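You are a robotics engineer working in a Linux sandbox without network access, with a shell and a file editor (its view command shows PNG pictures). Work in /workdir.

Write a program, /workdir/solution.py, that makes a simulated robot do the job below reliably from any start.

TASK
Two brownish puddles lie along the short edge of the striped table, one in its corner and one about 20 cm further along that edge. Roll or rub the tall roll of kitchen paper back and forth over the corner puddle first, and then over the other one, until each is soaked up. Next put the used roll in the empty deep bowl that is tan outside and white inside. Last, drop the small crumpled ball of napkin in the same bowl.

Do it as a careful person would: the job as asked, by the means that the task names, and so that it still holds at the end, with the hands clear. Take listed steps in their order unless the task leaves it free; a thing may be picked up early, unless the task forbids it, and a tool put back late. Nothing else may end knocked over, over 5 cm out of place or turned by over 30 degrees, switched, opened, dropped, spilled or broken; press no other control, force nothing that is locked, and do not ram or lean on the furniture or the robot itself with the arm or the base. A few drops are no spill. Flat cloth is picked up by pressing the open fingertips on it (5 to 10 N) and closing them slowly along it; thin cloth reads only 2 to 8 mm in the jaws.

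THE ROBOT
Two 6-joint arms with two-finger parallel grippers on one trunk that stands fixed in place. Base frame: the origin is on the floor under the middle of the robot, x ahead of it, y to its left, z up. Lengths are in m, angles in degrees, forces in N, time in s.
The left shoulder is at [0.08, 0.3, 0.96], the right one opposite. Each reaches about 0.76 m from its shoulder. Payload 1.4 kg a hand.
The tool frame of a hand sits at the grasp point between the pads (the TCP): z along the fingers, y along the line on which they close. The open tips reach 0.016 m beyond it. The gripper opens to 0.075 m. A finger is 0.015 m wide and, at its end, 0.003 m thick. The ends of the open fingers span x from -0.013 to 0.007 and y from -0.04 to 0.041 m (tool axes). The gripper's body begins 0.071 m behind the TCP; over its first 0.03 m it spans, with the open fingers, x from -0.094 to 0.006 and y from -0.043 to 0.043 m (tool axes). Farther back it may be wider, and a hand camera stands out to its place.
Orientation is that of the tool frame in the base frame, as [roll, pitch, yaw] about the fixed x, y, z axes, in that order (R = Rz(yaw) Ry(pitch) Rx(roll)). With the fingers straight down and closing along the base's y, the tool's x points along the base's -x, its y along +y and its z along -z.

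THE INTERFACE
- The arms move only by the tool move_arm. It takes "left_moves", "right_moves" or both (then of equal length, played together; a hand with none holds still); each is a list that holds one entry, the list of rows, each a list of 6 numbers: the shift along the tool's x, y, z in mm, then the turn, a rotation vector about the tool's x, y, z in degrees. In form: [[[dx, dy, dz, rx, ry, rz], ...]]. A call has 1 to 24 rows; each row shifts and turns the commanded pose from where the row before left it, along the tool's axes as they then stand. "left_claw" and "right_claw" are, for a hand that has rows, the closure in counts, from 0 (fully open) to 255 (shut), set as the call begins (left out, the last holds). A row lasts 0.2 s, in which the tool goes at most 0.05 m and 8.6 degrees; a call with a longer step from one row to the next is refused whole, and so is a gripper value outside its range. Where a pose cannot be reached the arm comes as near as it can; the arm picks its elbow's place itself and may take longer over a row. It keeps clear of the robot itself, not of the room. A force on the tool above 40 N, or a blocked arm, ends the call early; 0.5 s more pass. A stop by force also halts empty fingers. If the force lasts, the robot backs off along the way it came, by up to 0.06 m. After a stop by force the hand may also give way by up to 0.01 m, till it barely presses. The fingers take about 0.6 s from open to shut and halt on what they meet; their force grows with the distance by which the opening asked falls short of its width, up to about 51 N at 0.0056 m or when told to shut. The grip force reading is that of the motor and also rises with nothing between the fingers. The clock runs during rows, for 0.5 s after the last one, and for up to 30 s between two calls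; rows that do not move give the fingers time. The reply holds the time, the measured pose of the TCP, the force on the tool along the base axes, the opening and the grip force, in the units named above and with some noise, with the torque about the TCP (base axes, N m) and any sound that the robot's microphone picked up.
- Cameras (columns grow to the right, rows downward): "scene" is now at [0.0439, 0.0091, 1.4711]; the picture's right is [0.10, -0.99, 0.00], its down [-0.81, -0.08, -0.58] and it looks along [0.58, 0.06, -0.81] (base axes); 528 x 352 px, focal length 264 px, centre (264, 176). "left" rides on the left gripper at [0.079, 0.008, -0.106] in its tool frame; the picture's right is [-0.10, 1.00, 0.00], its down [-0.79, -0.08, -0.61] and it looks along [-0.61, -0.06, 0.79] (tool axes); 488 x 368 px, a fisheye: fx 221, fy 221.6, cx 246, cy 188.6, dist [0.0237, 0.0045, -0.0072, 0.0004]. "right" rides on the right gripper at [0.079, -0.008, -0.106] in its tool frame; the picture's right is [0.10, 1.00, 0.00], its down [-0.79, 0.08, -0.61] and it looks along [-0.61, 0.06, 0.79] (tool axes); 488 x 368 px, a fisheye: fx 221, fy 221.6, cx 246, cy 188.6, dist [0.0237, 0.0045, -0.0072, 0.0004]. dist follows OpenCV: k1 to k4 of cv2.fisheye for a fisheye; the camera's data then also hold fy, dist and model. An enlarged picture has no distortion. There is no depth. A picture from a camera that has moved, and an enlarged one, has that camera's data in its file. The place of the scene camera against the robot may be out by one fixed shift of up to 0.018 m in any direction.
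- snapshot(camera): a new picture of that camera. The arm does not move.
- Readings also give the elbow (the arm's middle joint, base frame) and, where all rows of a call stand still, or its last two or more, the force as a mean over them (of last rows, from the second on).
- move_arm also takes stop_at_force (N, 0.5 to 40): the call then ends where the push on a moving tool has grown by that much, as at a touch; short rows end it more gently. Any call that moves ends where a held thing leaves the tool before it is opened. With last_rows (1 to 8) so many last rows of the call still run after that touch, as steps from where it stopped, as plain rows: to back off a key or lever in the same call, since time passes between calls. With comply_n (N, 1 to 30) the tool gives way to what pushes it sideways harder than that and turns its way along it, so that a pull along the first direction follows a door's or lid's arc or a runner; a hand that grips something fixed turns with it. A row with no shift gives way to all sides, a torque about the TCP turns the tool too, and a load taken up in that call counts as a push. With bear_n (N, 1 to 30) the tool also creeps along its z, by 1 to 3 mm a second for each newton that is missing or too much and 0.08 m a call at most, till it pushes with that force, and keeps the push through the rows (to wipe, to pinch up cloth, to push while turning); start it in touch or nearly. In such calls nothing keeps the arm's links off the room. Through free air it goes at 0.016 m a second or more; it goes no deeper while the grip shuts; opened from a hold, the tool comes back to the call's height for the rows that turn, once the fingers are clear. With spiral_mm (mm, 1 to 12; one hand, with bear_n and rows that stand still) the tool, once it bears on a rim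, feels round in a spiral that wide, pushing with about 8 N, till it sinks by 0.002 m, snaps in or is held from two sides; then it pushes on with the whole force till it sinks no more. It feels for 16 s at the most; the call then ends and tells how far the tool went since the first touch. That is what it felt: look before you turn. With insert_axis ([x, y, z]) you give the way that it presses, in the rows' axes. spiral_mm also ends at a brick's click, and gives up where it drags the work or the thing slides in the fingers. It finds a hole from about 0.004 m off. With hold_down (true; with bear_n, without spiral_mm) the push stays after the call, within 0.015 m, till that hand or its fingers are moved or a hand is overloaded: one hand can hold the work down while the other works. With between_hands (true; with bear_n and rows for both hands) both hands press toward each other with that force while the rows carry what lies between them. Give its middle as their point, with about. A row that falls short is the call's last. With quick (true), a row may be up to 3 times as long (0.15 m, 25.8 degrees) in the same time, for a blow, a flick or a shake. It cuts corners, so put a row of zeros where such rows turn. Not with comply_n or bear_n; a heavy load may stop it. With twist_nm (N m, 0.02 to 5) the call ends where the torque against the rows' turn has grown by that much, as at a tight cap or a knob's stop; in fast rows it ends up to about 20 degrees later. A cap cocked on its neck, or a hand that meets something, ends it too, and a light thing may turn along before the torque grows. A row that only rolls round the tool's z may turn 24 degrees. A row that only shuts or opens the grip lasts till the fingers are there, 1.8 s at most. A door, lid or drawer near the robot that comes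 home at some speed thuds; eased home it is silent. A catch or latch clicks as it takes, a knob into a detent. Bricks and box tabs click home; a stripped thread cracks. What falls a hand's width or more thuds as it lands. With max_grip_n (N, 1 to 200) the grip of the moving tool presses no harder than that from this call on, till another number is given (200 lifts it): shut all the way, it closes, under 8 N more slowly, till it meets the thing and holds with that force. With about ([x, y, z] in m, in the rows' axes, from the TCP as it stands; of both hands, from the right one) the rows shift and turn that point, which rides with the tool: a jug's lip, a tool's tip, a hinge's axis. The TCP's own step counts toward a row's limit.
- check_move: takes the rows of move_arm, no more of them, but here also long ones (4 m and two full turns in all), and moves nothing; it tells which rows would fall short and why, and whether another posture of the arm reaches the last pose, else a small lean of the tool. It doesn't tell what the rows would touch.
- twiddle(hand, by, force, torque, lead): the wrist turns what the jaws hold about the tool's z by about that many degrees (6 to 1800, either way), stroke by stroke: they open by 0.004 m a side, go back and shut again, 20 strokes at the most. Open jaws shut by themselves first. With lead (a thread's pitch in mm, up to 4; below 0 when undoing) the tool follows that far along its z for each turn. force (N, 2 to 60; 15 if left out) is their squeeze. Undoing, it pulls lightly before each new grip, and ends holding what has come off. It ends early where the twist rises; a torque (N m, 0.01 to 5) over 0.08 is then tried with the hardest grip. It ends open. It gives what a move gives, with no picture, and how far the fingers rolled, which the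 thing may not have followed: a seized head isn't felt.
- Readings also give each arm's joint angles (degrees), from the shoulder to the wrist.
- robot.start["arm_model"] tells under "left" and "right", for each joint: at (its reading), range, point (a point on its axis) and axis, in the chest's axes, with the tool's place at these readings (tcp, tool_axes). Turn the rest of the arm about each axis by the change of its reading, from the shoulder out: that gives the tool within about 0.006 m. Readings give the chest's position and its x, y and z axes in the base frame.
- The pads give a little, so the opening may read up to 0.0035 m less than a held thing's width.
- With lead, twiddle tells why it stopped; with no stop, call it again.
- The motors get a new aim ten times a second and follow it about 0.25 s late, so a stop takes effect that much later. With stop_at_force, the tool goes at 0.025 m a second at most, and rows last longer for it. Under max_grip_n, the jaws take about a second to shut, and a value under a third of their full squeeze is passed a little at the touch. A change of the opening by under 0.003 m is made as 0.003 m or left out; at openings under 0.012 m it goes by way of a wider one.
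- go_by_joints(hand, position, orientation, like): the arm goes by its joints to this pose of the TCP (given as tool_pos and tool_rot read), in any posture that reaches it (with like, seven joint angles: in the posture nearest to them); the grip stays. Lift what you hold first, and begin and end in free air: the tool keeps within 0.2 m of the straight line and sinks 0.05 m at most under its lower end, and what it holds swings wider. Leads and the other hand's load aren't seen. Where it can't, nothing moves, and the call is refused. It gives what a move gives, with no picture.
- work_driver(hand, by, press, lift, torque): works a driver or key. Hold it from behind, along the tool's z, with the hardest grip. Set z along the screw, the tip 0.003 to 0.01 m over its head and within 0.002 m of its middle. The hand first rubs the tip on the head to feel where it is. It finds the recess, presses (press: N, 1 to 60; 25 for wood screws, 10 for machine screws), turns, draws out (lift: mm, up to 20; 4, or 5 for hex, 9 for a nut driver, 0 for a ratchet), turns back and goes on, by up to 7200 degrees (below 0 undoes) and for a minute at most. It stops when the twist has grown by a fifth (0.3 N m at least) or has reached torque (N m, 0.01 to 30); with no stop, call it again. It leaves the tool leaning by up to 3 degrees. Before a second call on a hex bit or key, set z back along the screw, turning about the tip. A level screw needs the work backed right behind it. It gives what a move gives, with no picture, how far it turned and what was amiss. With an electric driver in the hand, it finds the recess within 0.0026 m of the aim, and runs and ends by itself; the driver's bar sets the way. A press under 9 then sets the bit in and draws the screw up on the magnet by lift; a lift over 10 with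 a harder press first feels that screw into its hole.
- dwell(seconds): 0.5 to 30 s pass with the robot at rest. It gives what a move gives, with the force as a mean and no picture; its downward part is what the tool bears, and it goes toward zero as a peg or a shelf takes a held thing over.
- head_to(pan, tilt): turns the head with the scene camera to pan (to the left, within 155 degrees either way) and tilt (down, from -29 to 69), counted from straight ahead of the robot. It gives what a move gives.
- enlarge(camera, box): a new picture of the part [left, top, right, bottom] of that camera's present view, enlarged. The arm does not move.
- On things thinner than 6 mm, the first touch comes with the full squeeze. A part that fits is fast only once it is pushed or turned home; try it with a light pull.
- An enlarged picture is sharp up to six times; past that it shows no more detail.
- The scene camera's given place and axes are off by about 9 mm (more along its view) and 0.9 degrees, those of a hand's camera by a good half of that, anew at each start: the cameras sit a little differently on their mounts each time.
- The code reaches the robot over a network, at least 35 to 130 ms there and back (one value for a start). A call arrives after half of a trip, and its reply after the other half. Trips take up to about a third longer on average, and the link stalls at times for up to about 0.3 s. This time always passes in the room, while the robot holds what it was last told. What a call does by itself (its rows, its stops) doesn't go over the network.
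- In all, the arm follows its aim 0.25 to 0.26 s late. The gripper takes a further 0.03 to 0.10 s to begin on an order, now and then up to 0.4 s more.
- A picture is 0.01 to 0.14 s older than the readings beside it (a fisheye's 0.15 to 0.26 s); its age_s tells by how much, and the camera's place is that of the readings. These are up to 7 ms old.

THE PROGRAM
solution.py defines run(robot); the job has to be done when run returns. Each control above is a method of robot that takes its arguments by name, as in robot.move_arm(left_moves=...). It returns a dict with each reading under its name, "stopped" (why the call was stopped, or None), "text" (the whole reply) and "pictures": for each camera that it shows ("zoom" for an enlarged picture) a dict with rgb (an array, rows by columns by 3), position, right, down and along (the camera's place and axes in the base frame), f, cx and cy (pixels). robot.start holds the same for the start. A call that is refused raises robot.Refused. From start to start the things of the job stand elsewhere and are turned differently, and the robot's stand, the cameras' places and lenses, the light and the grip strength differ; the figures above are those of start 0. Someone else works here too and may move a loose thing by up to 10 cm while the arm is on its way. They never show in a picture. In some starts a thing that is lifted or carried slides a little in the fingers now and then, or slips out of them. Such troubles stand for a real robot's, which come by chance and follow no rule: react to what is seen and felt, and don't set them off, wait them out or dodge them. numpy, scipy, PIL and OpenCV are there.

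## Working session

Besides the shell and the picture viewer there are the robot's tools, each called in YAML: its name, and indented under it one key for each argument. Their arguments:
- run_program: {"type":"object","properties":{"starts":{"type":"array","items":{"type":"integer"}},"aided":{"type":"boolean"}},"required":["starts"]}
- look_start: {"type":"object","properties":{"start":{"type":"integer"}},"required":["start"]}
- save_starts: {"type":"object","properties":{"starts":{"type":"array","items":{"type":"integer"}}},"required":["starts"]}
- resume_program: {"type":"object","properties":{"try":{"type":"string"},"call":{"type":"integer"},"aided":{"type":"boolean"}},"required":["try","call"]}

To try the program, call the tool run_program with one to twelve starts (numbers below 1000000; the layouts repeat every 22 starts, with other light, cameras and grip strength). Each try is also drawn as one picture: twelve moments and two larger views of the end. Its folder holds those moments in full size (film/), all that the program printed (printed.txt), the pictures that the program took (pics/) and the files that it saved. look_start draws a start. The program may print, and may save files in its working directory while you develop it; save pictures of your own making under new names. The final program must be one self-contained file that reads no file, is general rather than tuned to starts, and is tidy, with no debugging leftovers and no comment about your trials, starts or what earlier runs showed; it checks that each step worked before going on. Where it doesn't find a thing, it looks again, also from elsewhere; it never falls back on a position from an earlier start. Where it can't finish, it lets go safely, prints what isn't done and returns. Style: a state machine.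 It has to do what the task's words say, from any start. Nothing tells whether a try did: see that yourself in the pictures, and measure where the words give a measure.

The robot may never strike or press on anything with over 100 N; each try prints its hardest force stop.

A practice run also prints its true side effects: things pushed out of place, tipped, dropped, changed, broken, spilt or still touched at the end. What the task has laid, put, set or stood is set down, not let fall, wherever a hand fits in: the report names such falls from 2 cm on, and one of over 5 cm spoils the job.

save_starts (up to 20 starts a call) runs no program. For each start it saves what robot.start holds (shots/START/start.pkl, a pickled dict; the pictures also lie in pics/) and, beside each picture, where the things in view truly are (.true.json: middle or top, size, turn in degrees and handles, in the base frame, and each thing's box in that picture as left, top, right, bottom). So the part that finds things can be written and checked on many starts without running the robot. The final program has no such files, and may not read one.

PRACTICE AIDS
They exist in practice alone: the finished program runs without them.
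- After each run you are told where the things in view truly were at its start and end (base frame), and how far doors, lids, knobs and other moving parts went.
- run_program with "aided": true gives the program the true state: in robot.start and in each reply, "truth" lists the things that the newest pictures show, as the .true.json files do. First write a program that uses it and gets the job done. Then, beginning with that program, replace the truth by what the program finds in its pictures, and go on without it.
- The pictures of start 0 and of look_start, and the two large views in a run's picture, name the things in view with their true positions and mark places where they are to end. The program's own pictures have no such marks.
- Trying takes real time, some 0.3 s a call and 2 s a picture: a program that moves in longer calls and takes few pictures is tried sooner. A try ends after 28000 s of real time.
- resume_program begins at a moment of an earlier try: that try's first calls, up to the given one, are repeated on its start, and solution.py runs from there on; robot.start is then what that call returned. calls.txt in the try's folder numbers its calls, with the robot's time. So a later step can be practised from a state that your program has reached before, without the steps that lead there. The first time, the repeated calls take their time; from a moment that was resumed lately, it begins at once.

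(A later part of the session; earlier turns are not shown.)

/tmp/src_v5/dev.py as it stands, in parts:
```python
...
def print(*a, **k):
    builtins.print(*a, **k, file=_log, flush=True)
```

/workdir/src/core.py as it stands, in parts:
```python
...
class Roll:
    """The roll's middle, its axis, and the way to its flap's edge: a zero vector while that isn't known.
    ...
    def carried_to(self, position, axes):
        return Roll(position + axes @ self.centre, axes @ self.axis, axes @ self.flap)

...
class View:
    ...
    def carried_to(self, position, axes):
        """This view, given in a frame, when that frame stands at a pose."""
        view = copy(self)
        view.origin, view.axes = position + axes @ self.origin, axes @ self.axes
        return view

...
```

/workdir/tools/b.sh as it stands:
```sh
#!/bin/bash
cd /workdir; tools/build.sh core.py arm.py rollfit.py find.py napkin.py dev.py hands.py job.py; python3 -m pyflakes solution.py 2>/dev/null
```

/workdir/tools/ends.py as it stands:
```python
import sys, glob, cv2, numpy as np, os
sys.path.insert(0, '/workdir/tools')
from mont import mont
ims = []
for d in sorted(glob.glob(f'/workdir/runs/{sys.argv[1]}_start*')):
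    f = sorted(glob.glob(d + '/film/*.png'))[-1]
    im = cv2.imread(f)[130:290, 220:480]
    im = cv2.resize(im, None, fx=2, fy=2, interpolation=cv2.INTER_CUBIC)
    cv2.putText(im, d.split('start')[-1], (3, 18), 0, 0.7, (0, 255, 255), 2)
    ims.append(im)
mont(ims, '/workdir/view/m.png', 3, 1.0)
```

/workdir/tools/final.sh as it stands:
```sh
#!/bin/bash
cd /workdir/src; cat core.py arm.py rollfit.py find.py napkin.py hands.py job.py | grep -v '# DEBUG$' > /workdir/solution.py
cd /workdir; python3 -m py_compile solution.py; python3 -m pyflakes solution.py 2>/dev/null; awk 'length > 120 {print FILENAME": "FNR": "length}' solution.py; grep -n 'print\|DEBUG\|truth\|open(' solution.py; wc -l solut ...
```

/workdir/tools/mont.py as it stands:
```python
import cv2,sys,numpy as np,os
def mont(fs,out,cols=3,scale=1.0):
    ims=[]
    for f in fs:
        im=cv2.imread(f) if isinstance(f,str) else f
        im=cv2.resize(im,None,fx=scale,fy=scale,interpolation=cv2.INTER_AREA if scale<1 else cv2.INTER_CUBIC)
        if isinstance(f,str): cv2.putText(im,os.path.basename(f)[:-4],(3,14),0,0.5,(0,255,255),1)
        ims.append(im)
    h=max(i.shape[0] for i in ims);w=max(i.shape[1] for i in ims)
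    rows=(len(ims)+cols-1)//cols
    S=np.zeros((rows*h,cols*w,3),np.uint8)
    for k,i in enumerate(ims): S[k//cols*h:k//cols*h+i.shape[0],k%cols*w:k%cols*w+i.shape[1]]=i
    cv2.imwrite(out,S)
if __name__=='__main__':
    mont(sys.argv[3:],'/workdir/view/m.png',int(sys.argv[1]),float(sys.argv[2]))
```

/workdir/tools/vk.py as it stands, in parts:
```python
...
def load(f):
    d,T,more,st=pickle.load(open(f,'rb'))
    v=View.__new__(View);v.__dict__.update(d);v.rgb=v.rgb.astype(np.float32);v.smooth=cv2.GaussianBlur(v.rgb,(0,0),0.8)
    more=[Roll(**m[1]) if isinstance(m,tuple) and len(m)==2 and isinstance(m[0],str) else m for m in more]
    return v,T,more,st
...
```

```bash
cd /workdir && cat src/dev.py; python3 tools/ends.py 040; ls runs/040_start215 runs/040_start215/film
```

```text
import pickle
np.set_printoptions(precision=3, suppress=True, linewidth=200)
CALIBRATE_ONLY = False
KNOWN, KEPT, LAST = {}, [], {}
def truth(robot_reply):
    found = {t['name']: t for t in robot_reply.get('truth', [])}
    KNOWN.update(found)
    return found
def ttrue(job, name, fresh=False):
    truth(job.arm.reply)
    return np.array(KNOWN[name]['centre']) if name in KNOWN else np.full(3, np.nan)
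def terr(job, name, p, fresh=False):
    return ((p - ttrue(job, name))[:2] * 1000).round()
def tflap(job, roll):
    truth(job.arm.reply); t = KNOWN.get('kitchen roll')
    return t and (round(wrap(np.degrees(np.arctan2(roll.flap[1], roll.flap[0])) - t['yaw'] + 47)), round(wrap(t['yaw'] - 47 - job.arm.heading(roll.centre))))
def keep(tag, view, job, *more):
    truth(job.arm.reply)
    d = dict(vars(view)); d['rgb'] = view.rgb.astype(np.uint8); del d['smooth']
    hold = job.hold and vars(job.hold)
    more = [('Roll', vars(m)) if isinstance(m, Roll) else m for m in more]
    KEPT.append(tag)
    pickle.dump((d, dict(KNOWN), more, dict(bowl=job.bowl, pose=(job.arm.position, job.arm.axes), hold=hold)), open(f'v{len(KEPT):03d}_{tag}.pkl', 'wb'))
def tr(arm, name='kitchen roll'):
    truth(arm.reply); t = KNOWN.get(name)
    if t: print('     true', name[-6:], t['centre'], 'tilt', t['tilt'], 'in hand', ((t['centre']-arm.position)@arm.axes*1000).round(1))
LOGMOVES = []
def watch(arm):
    if LOGMOVES:
        import inspect
        p = LOGMOVES[0]; h = turn([0, 0, arm.heading(p)])
        print('      mv', [f.function for f in inspect.stack()[2:5] if f.function not in ('move', 'shift')][0], 'at', ((arm.position - p) @ h * 1000).round(), 'aim', ((arm.aim[0] - p) @ h * 1000).round(), 'pitch', round(np.degrees(np.arcsin(-arm.axes[2, 2]))), np.round(arm.margins(*arm.aim), 3))
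    T = truth(arm.reply); now = round(arm.reply['time_s'])
    if now > 750: raise SystemExit('time cap')
    if arm.reply.get('sound'): print('     ~', now, 'sound', arm.reply['sound'])
    for name, t in T.items():
        if name.endswith('el pan'): continue
        held = arm.least_gap > 0 and name == ('kitchen roll' if arm.least_gap > 0.02 else 'crumpled napkin')
        p = (t['centre']-arm.position)@arm.axes if held else np.array(t['centre'])
        if name in LAST and LAST[name][0] == held and np.linalg.norm(p-LAST[name][1]) < (0.005 if held or name == 'enamel bowl' else 0.012): continue
        if name in LAST and LAST[name][0] == held: print('     ~', now, name[-6:], 'IN HAND' if held else 'moved', (LAST[name][1]*1000).round(), '->', (p*1000).round(), 'tilt', t.get('tilt'), 'gap', arm.gap)
        LAST[name] = held, p
SLIP = {'on': False}
def sabotage(arm, options, step):
    if not SLIP['on'] or arm.least_gap < 0.02: return
    if 'n' not in SLIP:
        SLIP['n'] = np.random.default_rng(int(arm.robot.start['pictures']['scene']['rgb'].sum())).integers(1, 10)
    truth(arm.reply); t = KNOWN.get('kitchen roll')
    if not t or t['tilt'] < 14 or t['centre'][2] > 1.04: return
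    SLIP['n'] -= 1
    if SLIP['n'] > 0: return
    SLIP['on'] = False
    arm.read(arm.robot.move_arm(left_moves=[options['left_moves'][0][:2]], left_claw=0))
    arm.command = arm.reading
    print('SABOTAGE', arm.position, arm.axes[:, 2])
    raise Lost
import builtins
_log = open('log.txt', 'w')
def print(*a, **k):
    builtins.print(*a, **k, file=_log, flush=True)
runs/040_start215:
calls.txt
film
film.png
log.txt
pics
printed.txt
solution.py
v001_survey.pkl
v002_roll.pkl
v003_spud.pkl
v004_hbowl.pkl
v005_hpud.pkl
v006_survey.pkl
v007_roll.pkl
v008_nap.pkl
v009_napz.pkl
v010_near.pkl
v011_near.pkl
v012_side.pkl
v013_hold.pkl
v014_survey.pkl
v015_roll.pkl
v016_nap.pkl
v017_napz.pkl
v018_near.pkl
v019_near.pkl
v020_hold.pkl
v021_bowl.pkl
v022_wet.pkl
v023_hold.pkl
v024_bowl.pkl
v025_wet.pkl
v026_side.pkl
v027_hold.pkl
v028_bowl.pkl
v029_nap.pkl
v030_napz.pkl
v031_hold.pkl
v032_side.pkl
v033_hold.pkl
v034_bowl.pkl
v035_nap.pkl
v036_napz.pkl
v037_hold.pkl
v038_side.pkl
v039_hold.pkl
v040_bowl.pkl
v041_nap.pkl
v042_napz.pkl
v043_hold.pkl
v044_side.pkl
v045_hold.pkl
v046_bowl.pkl
v047_nap.pkl
v048_napz.pkl
v049_bowl.pkl
v050_hold.pkl
v051_survey.pkl
v052_stowed.pkl
v053_bowl.pkl
v054_nap.pkl
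v055_napz.pkl
v056_nap.pkl
v057_napz.pkl
v058_bowl.pkl
v059_before.pkl
v060_after.pkl

runs/040_start215/film:
00_0s.png
01_17s.png
02_43s.png
03_60s.png
04_78s.png
05_95s.png
06_120s.png
07_142s.png
08_170s.png
09_205s.png
10_258s.png
11_289s.png
```

```bash
cd /workdir && grep -n -B6 -A4 TROUBLE runs/040_start215/log.txt | cut -c1-260; ls runs/040_start215/pics | head -80 | tr '\n' ' '
```

```text
59-  check hold -1 pitch 29 depth 30 True err [nan nan nan]
60-  see bowl [ 0.545 -0.23   0.85 ] 0.81 err [nan nan]
61-  napkin? [ 0.691 -0.099  0.87 ] 0.75 err [nan nan]
62-  napkin! [ 0.693 -0.1    0.87 ] 0.74 err [nan nan]
63-  rake [-0.04   0.045  0.   ]
64-  check hold 2 pitch 29 depth 31 True err [nan nan nan]
65:TROUBLE Blocked('stopped in row 3 (left hand): the arm was blocked; the commanded pose is now the measured one') [ 0.679 -0.107  1.031] time_s: 170.5 left_tool_pos: [0.6581, -0.1117, 1.0675] left_tool_rot: [86.9, 85.0, 52.6] left_ft_force: [-1.6, 1.1, -0.2]
66-RAKE 173
67-  see hold 3.3 0.32
68-  check hold -1 pitch 29 depth 30 True err [nan nan nan]
69-  see bowl [ 0.545 -0.23   0.85 ] 0.8 err [nan nan]
70-  napkin? [ 0.681 -0.078  0.87 ] 0.75 err [nan nan]
71-  napkin! [ 0.68  -0.079  0.87 ] 0.77 err [nan nan]
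72-  rake [-0.05   0.033  0.   ]
73-  check hold 0 pitch 29 depth 30 True err [nan nan nan]
74:TROUBLE Blocked('stopped in row 1 (left hand): the arm was blocked; the commanded pose is now the measured one') [ 0.684 -0.081  1.058] time_s: 188.7 left_tool_pos: [0.6611, -0.0849, 1.0952] left_tool_rot: [56.6, 83.8, 23.1] left_ft_force: [-2.2, 0.9, -2.3]
75-RAKE 192
76-  see hold 3.1 0.33
77-  check hold 0 pitch 29 depth 30 True err [nan nan nan]
78-  see bowl [ 0.545 -0.23   0.85 ] 0.8 err [nan nan]
000_left.json 000_left.png 000_right.json 000_right.png 000_scene.json 000_scene.png 002_scene.json 002_scene.png 005_zoom.json 005_zoom.png 006_zoom.json 006_zoom.png 007_zoom.json 007_zoom.png 008_zoom.json 008_zoom.png 012_left.json 012_left.png 015_left.json 015_left.png 018_zoom.json 018_zoom.png 020_zoom.json 020_zoom.png 021_zoom.json 021_zoom.png 022_zoom.json 022_zoom.png 028_left.json 028_left.png 033_left.json 033_left.png 048_zoom.json 048_zoom.png 050_left.json 050_left.png 070_zoom.json 070_zoom.png 071_zoom.json 071_zoom.png 072_zoom.json 072_zoom.png 078_left.json 078_left.png 083_left.json 083_left.png 103_left.json 103_left.png 127_zoom.json 127_zoom.png 130_zoom.json 130_zoom.png 133_left.json 133_left.png 153_zoom.json 153_zoom.png 155_zoom.json 155_zoom.png 158_zoom.json 158_zoom.png 160_left.json 160_left.png 161_zoom.json 161_zoom.png 162_zoom.json 162_zoom.png 163_zoom.json 163_zoom.png 166_left.json 166_left.png 172_zoom.json 172_zoom.png 174_left.json 174_left.png 175_zoom.json 175_zoom.png 176_zoom.json 176_zoom.png 177_zoom.json 177_zoom.png 
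```

View /workdir/view/m.png

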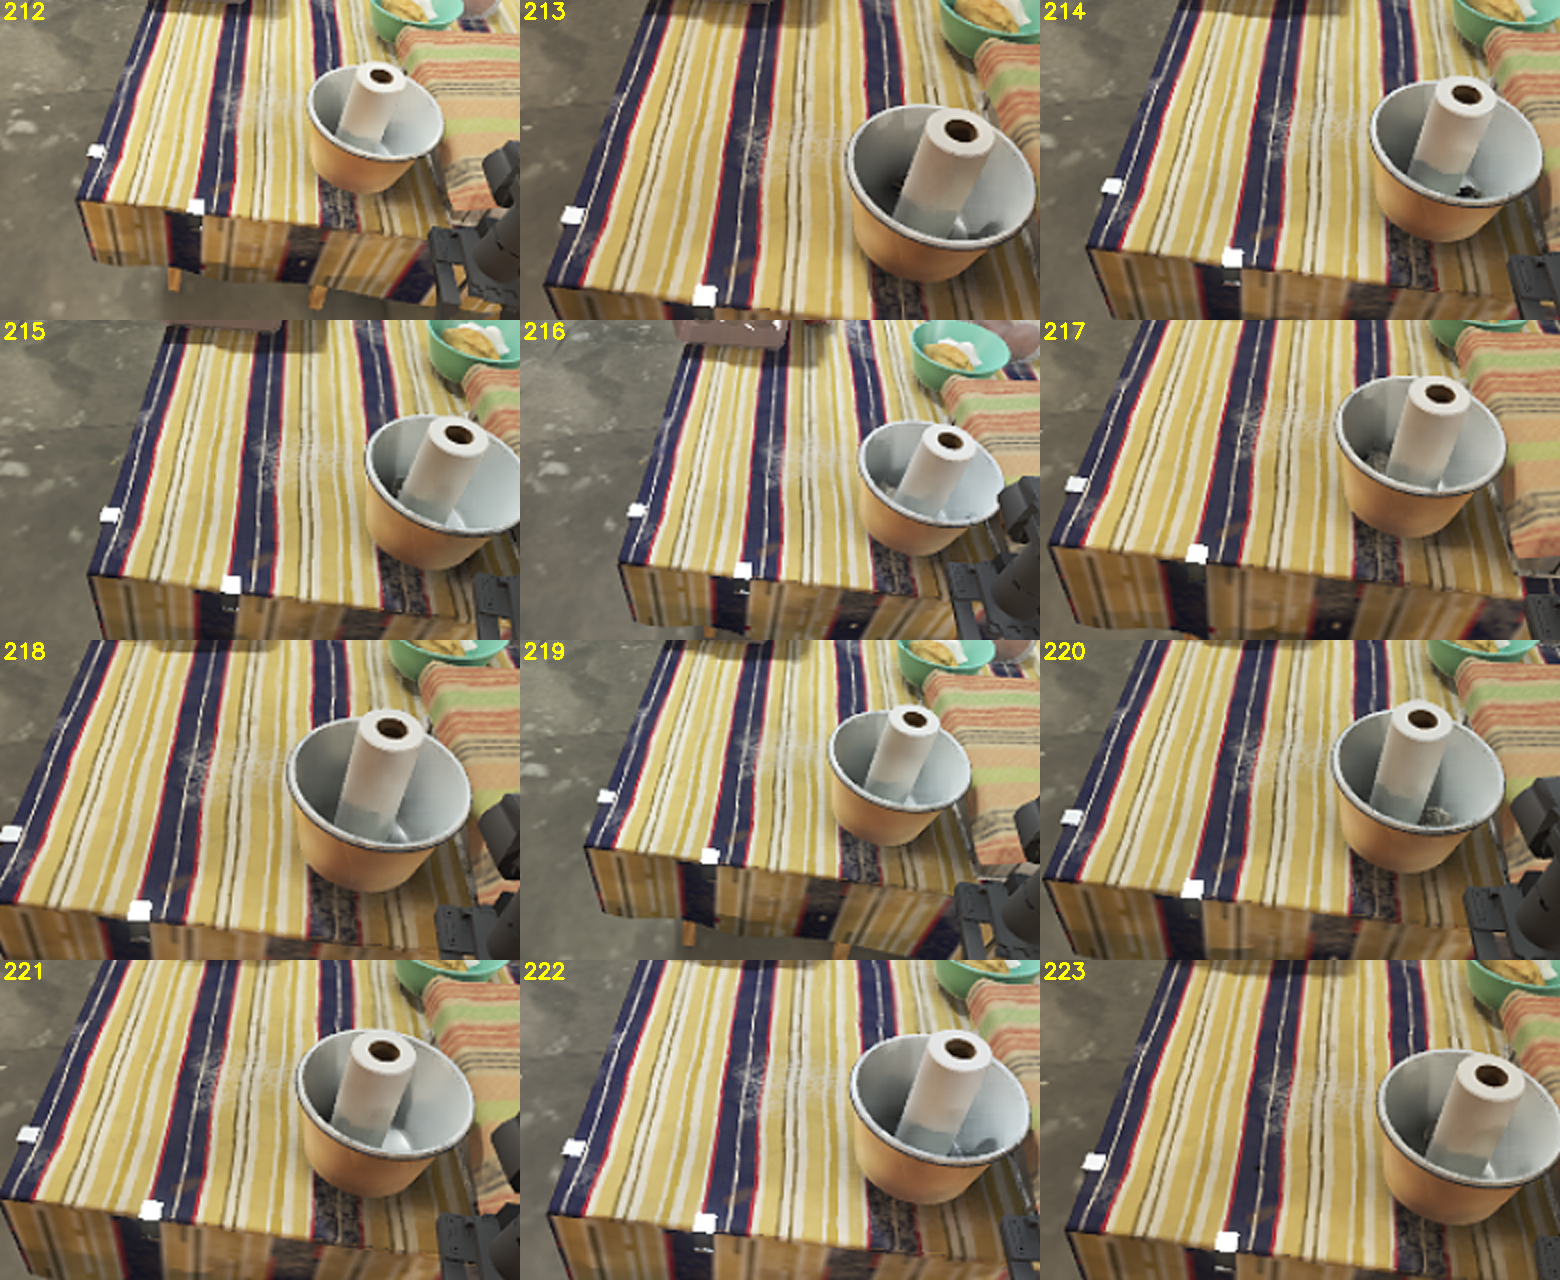

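View /workdir/runs/040_start215/film/08_170s.png

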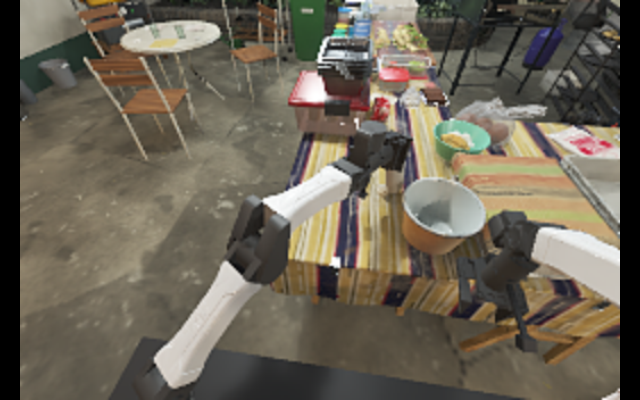

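```bash
cd /workdir && cat > solution.py <<'EOF'
def run(robot):
    r = robot.start
    print(r['text'][:900])
    print(r['arm_model']['left']['range'] if 'arm_model' in r else None)
    robot.snapshot(camera='left')
    robot.enlarge(camera='scene', box=[200, 70, 376, 187])
EOF
```

```text
(no output)
```

resume_program:
  try: "040_start215"
  call: 143
  aided: true

```text
start 215: the program ran to its end; ended at 171 s after 2 calls; force stops 0; side effects: kitchen roll is still touched; picture: runs/041_start215/film.png
truly, at the start (base frame, m): kitchen roll middle [0.709, -0.011, 0.949], turned 28.0 degrees; enamel bowl middle [0.54, -0.23, 0.915], turned -90.0 degrees; crumpled napkin middle [0.692, -0.106, 0.87], turned -149.0 degrees; dough crate middle [0.625, -0.495, 0.896], turned -86.0 degrees; dough crate lid middle [0.625, -0.495, 0.945], turned -86.0 degrees; striped cloth middle [0.628, -0.49, 0.946], its own corners [[0.397, -0.337, 0.933], [0.433, -0.67, 0.925], [0.843, -0.639, 0.928], [0.814, -0.323, 0.908]], 92% lying open
truly, at the end (base frame, m): kitchen roll middle [0.692, -0.12, 0.955], turned 52.0 degrees; enamel bowl middle [0.54, -0.23, 0.915], turned -90.0 degrees; crumpled napkin middle [0.683, -0.095, 0.872], turned -159.0 degrees; red storage box latch middle [0.973, 0.087, 0.996], turned to -0.0 degrees (shut 0.0, open 80.0); dough crate middle [0.625, -0.495, 0.896], turned -86.0 degrees; dough crate lid middle [0.625, -0.495, 0.945], turned -86.0 degrees; striped cloth middle [0.628, -0.49, 0.946], its own corners [[0.397, -0.337, 0.933], [0.433, -0.67, 0.925], [0.843, -0.639, 0.928], [0.814, -0.323, 0.908]], 92% lying open; wrapped bread middle [0.934, -0.367, 0.894], turned -138.0 degrees; plastic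 bowl middle [0.94, -0.373, 0.894], turned -90.0 degrees
truly, parts that move: red storage box latch turns from 0 (shut) to 80 (open) degrees: -0 at the start, -0 to -0 on the way, -0 at the end; red storage box lid turns from 0 (shut) to 110 (open) degrees: -0 at the start, -0 to -0 on the way, -0 at the end
time_s: 170.5
left_tool_pos: [0.6581, -0.1117, 1.0673]
left_tool_rot: [86.9, 85.0, 52.6]
left_ft_force: [-2.7, 0.8, -0.7]
left_ft_torque: [0.02, 0.04, -0.01]
left_finger_gap: 0.0533
left_finger_force: 50.0
left_joint angles: [35.0, 54.0, 0.0, 51.0, -15.2, 90.7, -5.0]
left_elbow: [0.2509, 0.1659, 1.1151]
right_tool_pos: [0.3058, -0.3015, 0.8844]
right_tool_rot: [-179.9, 0.1, 180.0]
right_ft_force: [-0.8, 1.1, 0.5]
right_ft_torque: [0.0, 0.02, 0.01]
right_finger_gap: 0.075
right_finger_force: 0.0
right_joint angles: [-0.3, 7.9, 0.0, 118.4, 53.6, 90.1, -0.2]
right_elbow: [0.116, -0.3002, 1.221]
left joints allow a turn about the tool's z of: [110.0, -120.0]
chest position: [0.0, 0.0001, 0.9599]
chest axes: [[1.0, 0.0, 0.0], [0.0, 1.0, 0.0], [0.0, 0.0, 1.0]]
head pan, tilt: [7.9, 48.0]
stops so far: 1
stopped in row 3 (left hand): the arm was blocked; the commanded pose is now the measured o
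[[-148.0, 173.0], [-88.0, 118.0], [0.0, 0.0], [2.0, 175.0], [-88.0, 88.0], [2.0, 178.0], [-118.0, 118.0]]
```

```bash
cd /workdir && tools/b.sh >/dev/null; mkdir -p /tmp/w && cd /tmp/w && cat > t.py <<'EOF'
import sys, pickle
sys.path.insert(0,'/workdir')
import solution as S, numpy as np
for n in ('v031_hold','v037_hold','v043_hold'):
    d,K,more,j = pickle.load(open(f'/workdir/runs/040_start215/{n}.pkl','rb'))
    h = S.Roll(j['hold']['centre'], j['hold']['axis'], j['hold']['flap'])
    r = h.carried_to(*j['pose'])
    print(n, j['pose'][0], j['pose'][1][:,2], r.centre, r.axis, r.lowest)
EOF
python3 t.py; grep -n 'cal\|touched' /workdir/runs/040_start215/log.txt; ls /workdir/runs/041_start215/pics; python3 - <<'EOF'
import json
import glob
for f in sorted(glob.glob('/workdir/runs/040_start215/pics/1[6-9]*_left.json')):
    d=json.load(open(f)); print(f[-13:], d['position'], d['along'])
EOF
```

```text
v031_hold [ 0.678 -0.106  1.084] [ 0.825 -0.561 -0.072] [ 0.704 -0.123  1.013] [-0.35   0.235  0.907] 0.05959000694649419
v037_hold [ 0.682 -0.078  1.086] [ 0.831 -0.541 -0.129] [ 0.705 -0.093  1.014] [-0.311  0.2    0.929] 0.05930308905081538
v043_hold [ 0.675 -0.076  1.082] [ 0.821 -0.54  -0.188] [ 0.694 -0.088  1.008] [-0.264  0.169  0.95 ] 0.05396001828561969
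9:  study bowl [ 0.547 -0.233  0.979] err [nan nan] cal 7.1 -5.1
11:  shift [-2.724  5.824 13.774] [ 0.224 -0.345  0.287] [-0.5 -0.7 -0.2  0.3  0.8 -0.7] cal 7.1 -5.1
45:  touched -0.0039 -0.008 true z nan
52:  touched 0.0012 0.004 true z nan
171_left.json
171_left.png
172_zoom.json
172_zoom.png
160_left.json [0.4389, 0.2726, 1.0722] [0.3778, -0.9046, 0.197]
166_left.json [0.5799, -0.0398, 1.0368] [0.5646, -0.5197, 0.6412]
174_left.json [0.4415, 0.2706, 1.0679] [0.3859, -0.9033, 0.1871]
181_left.json [0.58, -0.0119, 1.0444] [0.6039, -0.5286, 0.5965]
192_left.json [0.4419, 0.27, 1.0705] [0.3861, -0.9026, 0.1903]
198_left.json [0.5715, -0.0074, 1.0466] [0.629, -0.5518, 0.5477]
```

View /workdir/runs/041_start215/film.png

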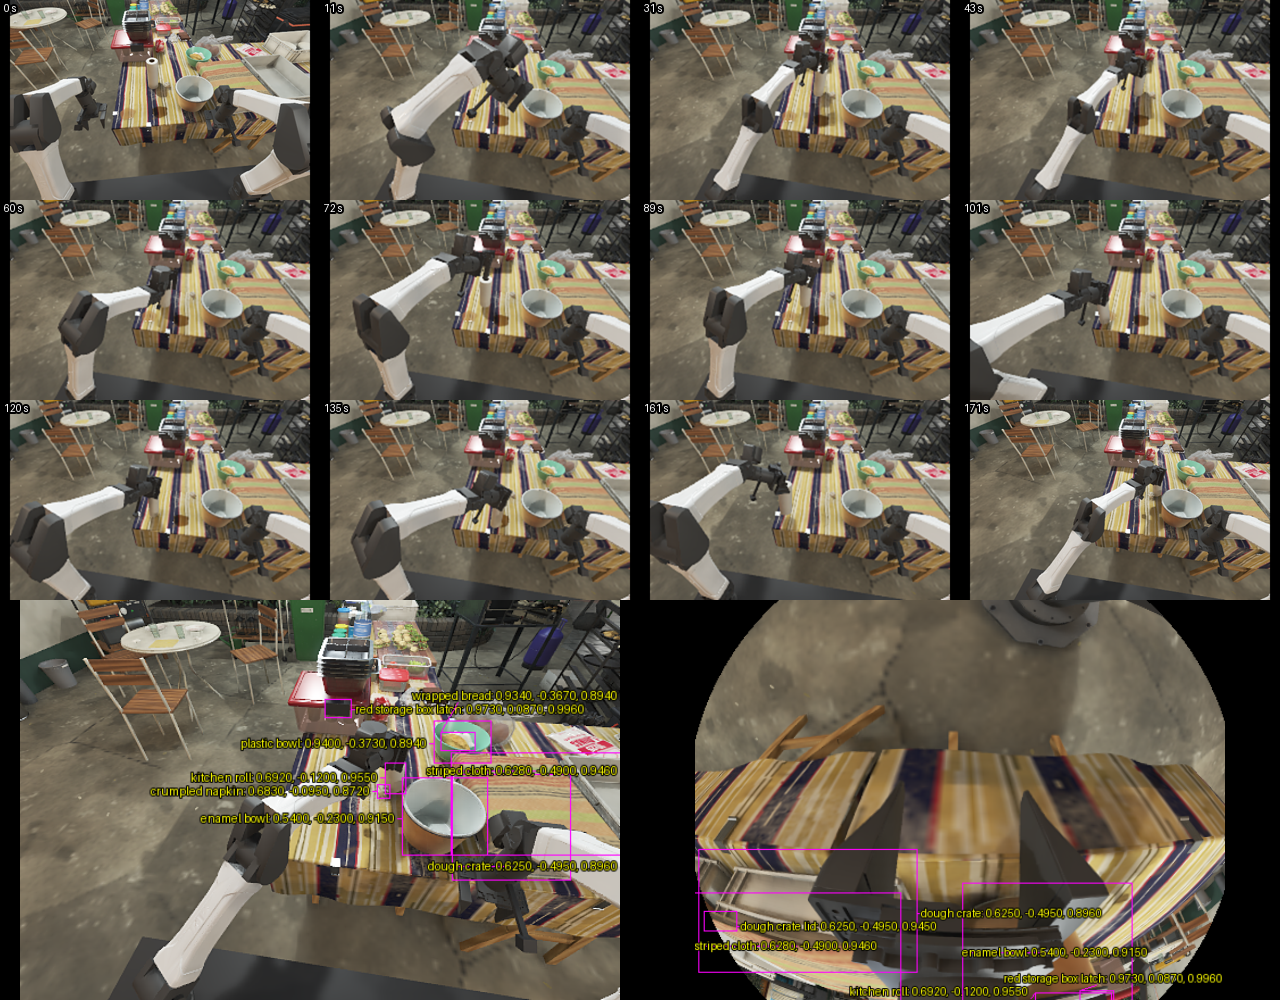

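```bash
cd /workdir && cat > solution.py <<'EOF'
import numpy as np
from scipy.spatial.transform import Rotation
def show(r):
    T = {t['name']: t for t in r.get('truth', [])}
    print(r['time_s'], r['left_tool_pos'], r['left_tool_rot'], r['left_joint angles'], r['left_ft_force'], r.get('stopped'),
          [(n[-6:], T[n]['centre'], T[n].get('tilt')) for n in ('kitchen roll', 'crumpled napkin') if n in T])
def run(robot):
    r = robot.start
    show(r)
    A = Rotation.from_euler('xyz', r['left_tool_rot'], degrees=True).as_matrix()
    for k in range(6):
        r = robot.move_arm(left_moves=[[list(A.T @ [0, 0, -6.0]) + [0, 0, 0]]])
        show(r)
EOF
```

```text
(no output)
```

resume_program:
  try: "040_start215"
  call: 142
  aided: true

```text
start 215: the program ran to its end; ended at 174 s after 6 calls; force stops 0; side effects: kitchen roll is still touched; picture: runs/042_start215/film.png
truly, at the start (base frame, m): kitchen roll middle [0.709, -0.011, 0.949], turned 28.0 degrees; enamel bowl middle [0.54, -0.23, 0.915], turned -90.0 degrees; crumpled napkin middle [0.692, -0.106, 0.87], turned -149.0 degrees; dough crate middle [0.625, -0.495, 0.896], turned -86.0 degrees; dough crate lid middle [0.625, -0.495, 0.945], turned -86.0 degrees; striped cloth middle [0.628, -0.49, 0.946], its own corners [[0.397, -0.337, 0.933], [0.433, -0.67, 0.925], [0.843, -0.639, 0.928], [0.814, -0.323, 0.908]], 92% lying open
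truly, at the end (base frame, m): kitchen roll middle [0.695, -0.122, 0.96], turned 52.0 degrees; enamel bowl middle [0.54, -0.23, 0.915], turned -90.0 degrees; crumpled napkin middle [0.687, -0.1, 0.873], turned -156.0 degrees; red storage box latch middle [0.973, 0.087, 0.996], turned to -0.0 degrees (shut 0.0, open 80.0); dough crate middle [0.625, -0.495, 0.896], turned -86.0 degrees; dough crate lid middle [0.625, -0.495, 0.945], turned -86.0 degrees; striped cloth middle [0.628, -0.49, 0.946], its own corners [[0.397, -0.337, 0.933], [0.433, -0.67, 0.925], [0.843, -0.639, 0.928], [0.814, -0.323, 0.908]], 92% lying open; wrapped bread middle [0.934, -0.367, 0.894], turned -138.0 degrees; plastic bowl middle [0.94, -0.373, 0.894], turned -90.0 degrees
truly, parts that move: red storage box latch turns from 0 (shut) to 80 (open) degrees: -0 at the start, -0 to -0 on the way, -0 at the end; red storage box lid turns from 0 (shut) to 110 (open) degrees: -0 at the start, -0 to -0 on the way, -0 at the end
168.8 [0.6551, -0.1098, 1.1209] [59.1, 84.2, 25.0] [35.0, 52.9, 0.0, 43.4, -9.3, 90.8, -5.0] [-5.7, 3.7, -2.9] None [('n roll', [0.693, -0.12, 1.009], 23), ('napkin', [0.692, -0.106, 0.87], 0)]
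169.6 [0.6565, -0.1105, 1.1174] [56.6, 84.0, 22.5] [35.0, 53.1, 0.0, 44.0, -10.4, 90.8, -5.0] [3.9, -1.6, 2.1] None [('n roll', [0.694, -0.121, 1.005], 23), ('napkin', [0.692, -0.106, 0.87], 0)]
170.4 [0.6571, -0.1113, 1.1036] [64.1, 84.5, 30.0] [35.0, 53.4, 0.0, 45.8, -11.7, 90.8, -5.0] [4.8, -1.8, 1.5] None [('n roll', [0.694, -0.121, 0.991], 22), ('napkin', [0.692, -0.106, 0.87], 0)]
171.2 [0.6582, -0.112, 1.0949] [65.5, 84.5, 31.3] [35.0, 53.6, 0.0, 47.4, -13.2, 90.8, -5.0] [11.4, -7.8, 2.3] None [('n roll', [0.695, -0.122, 0.982], 22), ('napkin', [0.692, -0.106, 0.87], 0)]
172.0 [0.6585, -0.1124, 1.0851] [67.9, 84.6, 33.8] [35.0, 53.8, 0.0, 49.0, -14.8, 90.8, -5.0] [8.4, -6.2, 0.9] None [('n roll', [0.695, -0.122, 0.972], 22), ('napkin', [0.69, -0.104, 0.87], 0)]
172.8 [0.6589, -0.1125, 1.0804] [66.6, 84.6, 32.5] [35.1, 53.9, 0.0, 49.9, -16.0, 90.8, -5.0] [9.5, -6.2, 0.8] None [('n roll', [0.695, -0.122, 0.967], 22), ('napkin', [0.69, -0.104, 0.87], 0)]
173.6 [0.6585, -0.1123, 1.0729] [68.6, 84.6, 34.5] [35.1, 53.9, 0.0, 51.5, -17.3, 90.8, -5.0] [10.1, -7.8, 0.6] None [('n roll', [0.695, -0.122, 0.96], 22), ('napkin', [0.687, -0.1, 0.873], 5)]
```

```bash
cd /workdir && tools/final.sh && python3 tools/lint.py; cp solution.py /tmp/final_v2.py
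```

```text
1506:            print("The hand could not be drawn clear.")
1513:                print("Not done:", step)
1841 solution.py
```

run_program:
  starts: [224,225,226,227,228,229,230,231,232,233,234,235]

```text
start 224: the program ran to its end; ended at 191 s after 159 calls; force stops 0; side effects: none; picture: runs/043_start224/film.png
truly, at the start (base frame, m): kitchen roll middle [0.581, 0.142, 0.949], turned 99.0 degrees; enamel bowl middle [0.54, -0.13, 0.915], turned -90.0 degrees; crumpled napkin middle [0.626, 0.034, 0.87], turned 95.0 degrees; dough crate middle [0.625, -0.395, 0.896], turned -86.0 degrees; dough crate lid middle [0.625, -0.395, 0.945], turned -86.0 degrees; striped cloth middle [0.628, -0.39, 0.946], its own corners [[0.397, -0.237, 0.933], [0.433, -0.57, 0.925], [0.843, -0.539, 0.928], [0.814, -0.223, 0.907]], 92% lying open
truly, at the end (base frame, m): kitchen roll middle [0.529, -0.131, 0.953], turned 26.0 degrees; enamel bowl middle [0.54, -0.13, 0.915], turned -90.0 degrees; crumpled napkin middle [0.577, -0.134, 0.875], turned 121.0 degrees; dough crate middle [0.625, -0.395, 0.896], turned -86.0 degrees; dough crate lid middle [0.625, -0.395, 0.945], turned -86.0 degrees; striped cloth middle [0.628, -0.39, 0.946], its own corners [[0.397, -0.237, 0.933], [0.433, -0.57, 0.925], [0.843, -0.539, 0.928], [0.814, -0.223, 0.907]], 92% lying open
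truly, parts that move: red storage box latch turns from 0 (shut) to 80 (open) degrees: -0 at the start, -0 to -0 on the way, -0 at the end

start 225: the program ran to its end; ended at 372 s after 310 calls; force stops 0; side effects: none; picture: runs/043_start225/film.png
truly, at the start (base frame, m): kitchen roll middle [0.625, 0.139, 0.949], turned 132.0 degrees; enamel bowl middle [0.49, -0.18, 0.915], turned -90.0 degrees; crumpled napkin middle [0.563, 0.007, 0.87], turned 159.0 degrees; striped cloth middle [0.578, -0.44, 0.946], its own corners [[0.347, -0.287, 0.933], [0.383, -0.62, 0.925], [0.793, -0.589, 0.928], [0.764, -0.273, 0.908]], 92% lying open; dough crate middle [0.575, -0.445, 0.896], turned -86.0 degrees
truly, at the end (base frame, m): kitchen roll middle [0.486, -0.177, 0.953], turned 23.0 degrees; enamel bowl middle [0.49, -0.18, 0.915], turned -90.0 degrees; crumpled napkin middle [0.537, -0.187, 0.876], turned 138.0 degrees; striped cloth middle [0.578, -0.44, 0.946], its own corners [[0.347, -0.287, 0.933], [0.383, -0.62, 0.925], [0.793, -0.589, 0.928], [0.764, -0.273, 0.908]], 92% lying open; dough crate middle [0.575, -0.445, 0.896], turned -86.0 degrees
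truly, parts that move: red storage box latch turns from 0 (shut) to 80 (open) degrees: -0 at the start, -0 to -0 on the way, -0 at the end

start 226: the program ran to its end; ended at 317 s after 248 calls; force stops 0; side effects: none; picture: runs/043_start226/film.png
truly, at the start (base frame, m): kitchen roll middle [0.751, 0.14, 0.949], turned 3.0 degrees; enamel bowl middle [0.54, -0.18, 0.915], turned -90.0 degrees; crumpled napkin middle [0.629, 0.028, 0.87], turned -52.0 degrees; dough crate middle [0.625, -0.445, 0.896], turned -86.0 degrees; dough crate lid middle [0.625, -0.445, 0.945], turned -86.0 degrees; striped cloth middle [0.628, -0.44, 0.946], its own corners [[0.397, -0.287, 0.933], [0.433, -0.62, 0.925], [0.843, -0.589, 0.928], [0.814, -0.273, 0.908]], 92% lying open
truly, at the end (base frame, m): kitchen roll middle [0.524, -0.18, 0.953], turned 25.0 degrees; enamel bowl middle [0.54, -0.18, 0.915], turned -90.0 degrees; crumpled napkin middle [0.586, -0.153, 0.874], turned -67.0 degrees; dough crate middle [0.625, -0.445, 0.896], turned -86.0 degrees; dough crate lid middle [0.625, -0.445, 0.945], turned -86.0 degrees; striped cloth middle [0.628, -0.44, 0.946], its own corners [[0.397, -0.287, 0.933], [0.433, -0.62, 0.925], [0.843, -0.589, 0.928], [0.814, -0.273, 0.907]], 92% lying open
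truly, parts that move: red storage box latch turns from 0 (shut) to 80 (open) degrees: -0 at the start, -0 to -0 on the way, -0 at the end; red storage box lid turns from 0 (shut) to 110 (open) degrees: -0 at the start, -0 to -0 on the way, -0 at the end

start 227: the program ran to its end; ended at 313 s after 247 calls; force stops 0; side effects: none; picture: runs/043_start227/film.png
truly, at the start (base frame, m): kitchen roll middle [0.635, 0.199, 0.949], turned -46.0 degrees; enamel bowl middle [0.49, -0.18, 0.915], turned -90.0 degrees; crumpled napkin middle [0.623, -0.13, 0.87], turned -84.0 degrees; striped cloth middle [0.578, -0.44, 0.946], its own corners [[0.347, -0.287, 0.933], [0.383, -0.62, 0.925], [0.793, -0.589, 0.928], [0.764, -0.273, 0.908]], 92% lying open; dough crate middle [0.575, -0.445, 0.896], turned -86.0 degrees
truly, at the end (base frame, m): kitchen roll middle [0.481, -0.177, 0.953], turned 18.0 degrees; enamel bowl middle [0.49, -0.18, 0.915], turned -90.0 degrees; crumpled napkin middle [0.53, -0.168, 0.879], turned 124.0 degrees; striped cloth middle [0.578, -0.44, 0.946], its own corners [[0.347, -0.287, 0.933], [0.383, -0.62, 0.925], [0.793, -0.589, 0.928], [0.764, -0.273, 0.908]], 92% lying open; dough crate middle [0.575, -0.445, 0.896], turned -86.0 degrees
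truly, parts that move: red storage box latch turns from 0 (shut) to 80 (open) degrees: -0 at the start, -0 to -0 on the way, -0 at the end; red storage box lid turns from 0 (shut) to 110 (open) degrees: -0 at the start, -0 to -0 on the way, -0 at the end

start 228: the program ran to its end; ended at 264 s after 218 calls; force stops 0; side effects: none; picture: runs/043_start228/film.png
truly, at the start (base frame, m): kitchen roll middle [0.623, 0.163, 0.949], turned 138.0 degrees; enamel bowl middle [0.49, -0.13, 0.915], turned -90.0 degrees; crumpled napkin middle [0.592, 0.028, 0.87], turned 19.0 degrees; striped cloth middle [0.578, -0.39, 0.946], its own corners [[0.347, -0.237, 0.933], [0.383, -0.57, 0.925], [0.793, -0.539, 0.928], [0.764, -0.223, 0.908]], 92% lying open; dough crate middle [0.575, -0.395, 0.896], turned -86.0 degrees
truly, at the end (base frame, m): kitchen roll middle [0.464, -0.141, 0.953], turned 28.0 degrees; enamel bowl middle [0.49, -0.13, 0.915], turned -90.0 degrees; crumpled napkin middle [0.516, -0.102, 0.872], turned -29.0 degrees; striped cloth middle [0.578, -0.39, 0.946], its own corners [[0.347, -0.237, 0.933], [0.383, -0.57, 0.925], [0.793, -0.539, 0.928], [0.764, -0.223, 0.908]], 92% lying open; dough crate middle [0.575, -0.395, 0.896], turned -86.0 degrees
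truly, parts that move: red storage box latch turns from 0 (shut) to 80 (open) degrees: -0 at the start, -0 to -0 on the way, -0 at the end; red storage box lid turns from 0 (shut) to 110 (open) degrees: -0 at the start, -0 to -0 on the way, -0 at the end

start 229: the program ran to its end; ended at 272 s after 216 calls; force stops 0; side effects: none; picture: runs/043_start229/film.png
truly, at the start (base frame, m): kitchen roll middle [0.78, 0.105, 0.949], turned -36.0 degrees; enamel bowl middle [0.59, -0.18, 0.915], turned -90.0 degrees; crumpled napkin middle [0.698, -0.006, 0.87], turned -132.0 degrees; dough crate middle [0.675, -0.445, 0.896], turned -86.0 degrees; dough crate lid middle [0.675, -0.445, 0.945], turned -86.0 degrees; striped cloth middle [0.678, -0.44, 0.946], its own corners [[0.447, -0.287, 0.933], [0.483, -0.62, 0.925], [0.893, -0.589, 0.928], [0.864, -0.273, 0.908]], 92% lying open
truly, at the end (base frame, m): kitchen roll middle [0.562, -0.146, 0.955], turned 21.0 degrees; enamel bowl middle [0.59, -0.18, 0.915], turned -90.0 degrees; crumpled napkin middle [0.581, -0.232, 0.874], turned -22.0 degrees; dough crate middle [0.675, -0.445, 0.896], turned -86.0 degrees; dough crate lid middle [0.675, -0.445, 0.945], turned -86.0 degrees; striped cloth middle [0.678, -0.44, 0.946], its own corners [[0.447, -0.287, 0.933], [0.483, -0.62, 0.925], [0.893, -0.589, 0.928], [0.864, -0.273, 0.908]], 92% lying open
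truly, parts that move: red storage box latch turns from 0 (shut) to 80 (open) degrees: -0 at the start, -0 to -0 on the way, -0 at the end; red storage box lid turns from 0 (shut) to 110 (open) degrees: -0 at the start, -0 to -0 on the way, -0 at the end

start 230: the program ran to its end; ended at 357 s after 318 calls; force stops 0; side effects: none; picture: runs/043_start230/film.png
truly, at the start (base frame, m): kitchen roll middle [0.793, 0.126, 0.949], turned -104.0 degrees; enamel bowl middle [0.59, -0.13, 0.915], turned -90.0 degrees; crumpled napkin middle [0.758, -0.059, 0.87], turned 177.0 degrees; dough crate middle [0.675, -0.395, 0.896], turned -86.0 degrees; dough crate lid middle [0.675, -0.395, 0.945], turned -86.0 degrees; striped cloth middle [0.678, -0.39, 0.946], its own corners [[0.447, -0.237, 0.933], [0.483, -0.57, 0.925], [0.893, -0.539, 0.928], [0.864, -0.223, 0.908]], 92% lying open
truly, at the end (base frame, m): kitchen roll middle [0.58, -0.128, 0.953], turned 26.0 degrees; enamel bowl middle [0.59, -0.13, 0.915], turned -90.0 degrees; crumpled napkin middle [0.636, -0.102, 0.872], turned -103.0 degrees; dough crate middle [0.675, -0.395, 0.896], turned -86.0 degrees; dough crate lid middle [0.675, -0.395, 0.945], turned -86.0 degrees; striped cloth middle [0.678, -0.39, 0.946], its own corners [[0.447, -0.237, 0.933], [0.483, -0.57, 0.925], [0.893, -0.539, 0.928], [0.864, -0.223, 0.908]], 92% lying open
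truly, parts that move: red storage box latch turns from 0 (shut) to 80 (open) degrees: -0 at the start, -0 to -0 on the way, -0 at the end; red storage box lid turns from 0 (shut) to 110 (open) degrees: -0 at the start, -0 to -0 on the way, -0 at the end

start 231: the program ran to its end; ended at 334 s after 299 calls; force stops 0; side effects: none; picture: runs/043_start231/film.png
truly, at the start (base frame, m): kitchen roll middle [0.795, 0.103, 0.949], turned 114.0 degrees; enamel bowl middle [0.59, -0.23, 0.915], turned -90.0 degrees; crumpled napkin middle [0.76, -0.161, 0.87], turned -115.0 degrees; dough crate middle [0.675, -0.495, 0.896], turned -86.0 degrees; dough crate lid middle [0.675, -0.495, 0.945], turned -86.0 degrees; striped cloth middle [0.678, -0.49, 0.946], its own corners [[0.447, -0.337, 0.933], [0.483, -0.67, 0.925], [0.893, -0.639, 0.928], [0.864, -0.323, 0.908]], 92% lying open
truly, at the end (base frame, m): kitchen roll middle [0.557, -0.198, 0.957], turned 37.0 degrees; enamel bowl middle [0.59, -0.23, 0.915], turned -90.0 degrees; crumpled napkin middle [0.537, -0.23, 0.872], turned -135.0 degrees; dough crate middle [0.675, -0.495, 0.896], turned -86.0 degrees; dough crate lid middle [0.675, -0.495, 0.945], turned -86.0 degrees; striped cloth middle [0.678, -0.49, 0.946], its own corners [[0.447, -0.337, 0.933], [0.483, -0.67, 0.925], [0.893, -0.639, 0.928], [0.864, -0.323, 0.908]], 92% lying open
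truly, parts that move: red storage box latch turns from 0 (shut) to 80 (open) degrees: -0 at the start, -0 to -0 on the way, -0 at the end; red storage box lid turns from 0 (shut) to 110 (open) degrees: -0 at the start, -0 to -0 on the way, -0 at the end

start 232: the program ran to its end; ended at 339 s after 281 calls; force stops 0; side effects: none; picture: runs/043_start232/film.png
truly, at the start (base frame, m): kitchen roll middle [0.727, 0.164, 0.949], turned -162.0 degrees; enamel bowl middle [0.59, -0.23, 0.915], turned -90.0 degrees; crumpled napkin middle [0.752, -0.033, 0.87], turned 48.0 degrees; dough crate middle [0.675, -0.495, 0.896], turned -86.0 degrees; dough crate lid middle [0.675, -0.495, 0.945], turned -86.0 degrees; striped cloth middle [0.678, -0.49, 0.946], its own corners [[0.447, -0.337, 0.933], [0.483, -0.67, 0.925], [0.893, -0.639, 0.928], [0.864, -0.323, 0.908]], 92% lying open
truly, at the end (base frame, m): kitchen roll middle [0.586, -0.223, 0.953], turned 20.0 degrees; enamel bowl middle [0.59, -0.23, 0.915], turned -90.0 degrees; dough crate middle [0.675, -0.495, 0.896], turned -86.0 degrees; dough crate lid middle [0.675, -0.495, 0.945], turned -86.0 degrees; striped cloth middle [0.678, -0.49, 0.946], its own corners [[0.447, -0.337, 0.933], [0.483, -0.67, 0.925], [0.893, -0.639, 0.928], [0.864, -0.323, 0.908]], 92% lying open
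truly, parts that move: red storage box latch turns from 0 (shut) to 80 (open) degrees: -0 at the start, -0 to -0 on the way, -0 at the end; red storage box lid turns from 0 (shut) to 110 (open) degrees: -0 at the start, -0 to -0 on the way, -0 at the end

start 233: the program ran to its end; ended at 241 s after 200 calls; force stops 0; side effects: none; picture: runs/043_start233/film.png
truly, at the start (base frame, m): kitchen roll middle [0.707, 0.211, 0.949], turned 4.0 degrees; enamel bowl middle [0.49, -0.13, 0.915], turned -90.0 degrees; crumpled napkin middle [0.63, 0.036, 0.87], turned 146.0 degrees; striped cloth middle [0.578, -0.39, 0.946], its own corners [[0.347, -0.237, 0.933], [0.383, -0.57, 0.925], [0.793, -0.539, 0.928], [0.764, -0.223, 0.908]], 92% lying open; dough crate middle [0.575, -0.395, 0.896], turned -86.0 degrees
truly, at the end (base frame, m): kitchen roll middle [0.484, -0.128, 0.953], turned 21.0 degrees; enamel bowl middle [0.49, -0.13, 0.915], turned -90.0 degrees; crumpled napkin middle [0.487, -0.181, 0.874], turned 142.0 degrees; striped cloth middle [0.578, -0.39, 0.946], its own corners [[0.347, -0.237, 0.933], [0.383, -0.57, 0.925], [0.793, -0.539, 0.928], [0.764, -0.223, 0.908]], 92% lying open; dough crate middle [0.575, -0.395, 0.896], turned -86.0 degrees
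truly, parts that move: red storage box latch turns from 0 (shut) to 80 (open) degrees: -0 at the start, -0 to -0 on the way, -0 at the end; red storage box lid turns from 0 (shut) to 110 (open) degrees: -0 at the start, -0 to -0 on the way, -0 at the end

start 234: the program ran to its end; ended at 286 s after 239 calls; force stops 0; side effects: none; picture: runs/043_start234/film.png
truly, at the start (base frame, m): kitchen roll middle [0.68, 0.052, 0.949], turned -60.0 degrees; enamel bowl middle [0.59, -0.18, 0.915], turned -90.0 degrees; crumpled napkin middle [0.761, 0.044, 0.87], turned -89.0 degrees; dough crate middle [0.675, -0.445, 0.896], turned -86.0 degrees; dough crate lid middle [0.675, -0.445, 0.945], turned -86.0 degrees; striped cloth middle [0.678, -0.44, 0.946], its own corners [[0.447, -0.287, 0.933], [0.483, -0.62, 0.925], [0.893, -0.589, 0.928], [0.864, -0.273, 0.908]], 92% lying open
truly, at the end (base frame, m): kitchen roll middle [0.594, -0.168, 0.953], turned 2.0 degrees; enamel bowl middle [0.59, -0.18, 0.915], turned -90.0 degrees; dough crate middle [0.675, -0.445, 0.896], turned -86.0 degrees; dough crate lid middle [0.675, -0.445, 0.945], turned -86.0 degrees; striped cloth middle [0.678, -0.44, 0.946], its own corners [[0.447, -0.287, 0.933], [0.483, -0.62, 0.925], [0.893, -0.589, 0.928], [0.864, -0.273, 0.908]], 92% lying open
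truly, parts that move: red storage box latch turns from 0 (shut) to 80 (open) degrees: -0 at the start, -0 to -0 on the way, -0 at the end; red storage box lid turns from 0 (shut) to 110 (open) degrees: -0 at the start, -0 to -0 on the way, -0 at the end

start 235: the program ran to its end; ended at 315 s after 270 calls; force stops 0; side effects: none; picture: runs/043_start235/film.png
truly, at the start (base frame, m): kitchen roll middle [0.68, 0.068, 0.949], turned -152.0 degrees; enamel bowl middle [0.49, -0.18, 0.915], turned -90.0 degrees; crumpled napkin middle [0.672, -0.03, 0.87], turned -34.0 degrees; striped cloth middle [0.578, -0.44, 0.946], its own corners [[0.347, -0.287, 0.933], [0.383, -0.62, 0.925], [0.793, -0.589, 0.928], [0.764, -0.273, 0.908]], 92% lying open; dough crate middle [0.575, -0.445, 0.896], turned -86.0 degrees
truly, at the end (base frame, m): kitchen roll middle [0.481, -0.182, 0.953], turned 30.0 degrees; enamel bowl middle [0.49, -0.18, 0.915], turned -90.0 degrees; crumpled napkin middle [0.542, -0.167, 0.874], turned -76.0 degrees; striped cloth middle [0.578, -0.44, 0.946], its own corners [[0.347, -0.287, 0.933], [0.383, -0.62, 0.925], [0.793, -0.589, 0.928], [0.764, -0.273, 0.908]], 92% lying open; dough crate middle [0.575, -0.445, 0.896], turned -86.0 degrees
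truly, parts that move: red storage box latch turns from 0 (shut) to 80 (open) degrees: -0 at the start, -0 to -0 on the way, -0 at the end; red storage box lid turns from 0 (shut) to 110 (open) degrees: -0 at the start, -0 to -0 on the way, -0 at the end
```

```bash
cd /workdir && python3 tools/ends.py 043; for d in runs/043_*; do echo $d $(grep -c go_by_joints $d/calls.txt) $(wc -c < $d/printed.txt); done; cat tools/ends.py; ls runs/043_start232/pics | tail -12
```

```text
runs/043_start224 0 0
runs/043_start225 1 0
runs/043_start226 0 0
runs/043_start227 0 0
runs/043_start228 0 0
runs/043_start229 0 0
runs/043_start230 0 0
runs/043_start231 0 0
runs/043_start232 0 0
runs/043_start233 0 0
runs/043_start234 0 0
runs/043_start235 0 0
import sys, glob, cv2, numpy as np, os
sys.path.insert(0, '/workdir/tools')
from mont import mont
ims = []
for d in sorted(glob.glob(f'/workdir/runs/{sys.argv[1]}_start*')):
    f = sorted(glob.glob(d + '/film/*.png'))[-1]
    im = cv2.imread(f)[130:290, 220:480]
    im = cv2.resize(im, None, fx=2, fy=2, interpolation=cv2.INTER_CUBIC)
    cv2.putText(im, d.split('start')[-1], (3, 18), 0, 0.7, (0, 255, 255), 2)
    ims.append(im)
mont(ims, '/workdir/view/m.png', 3, 1.0)
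282_zoom.json
282_zoom.png
305_zoom.json
305_zoom.png
311_zoom.json
311_zoom.png
312_zoom.json
312_zoom.png
313_zoom.json
313_zoom.png
316_left.json
316_left.png
```

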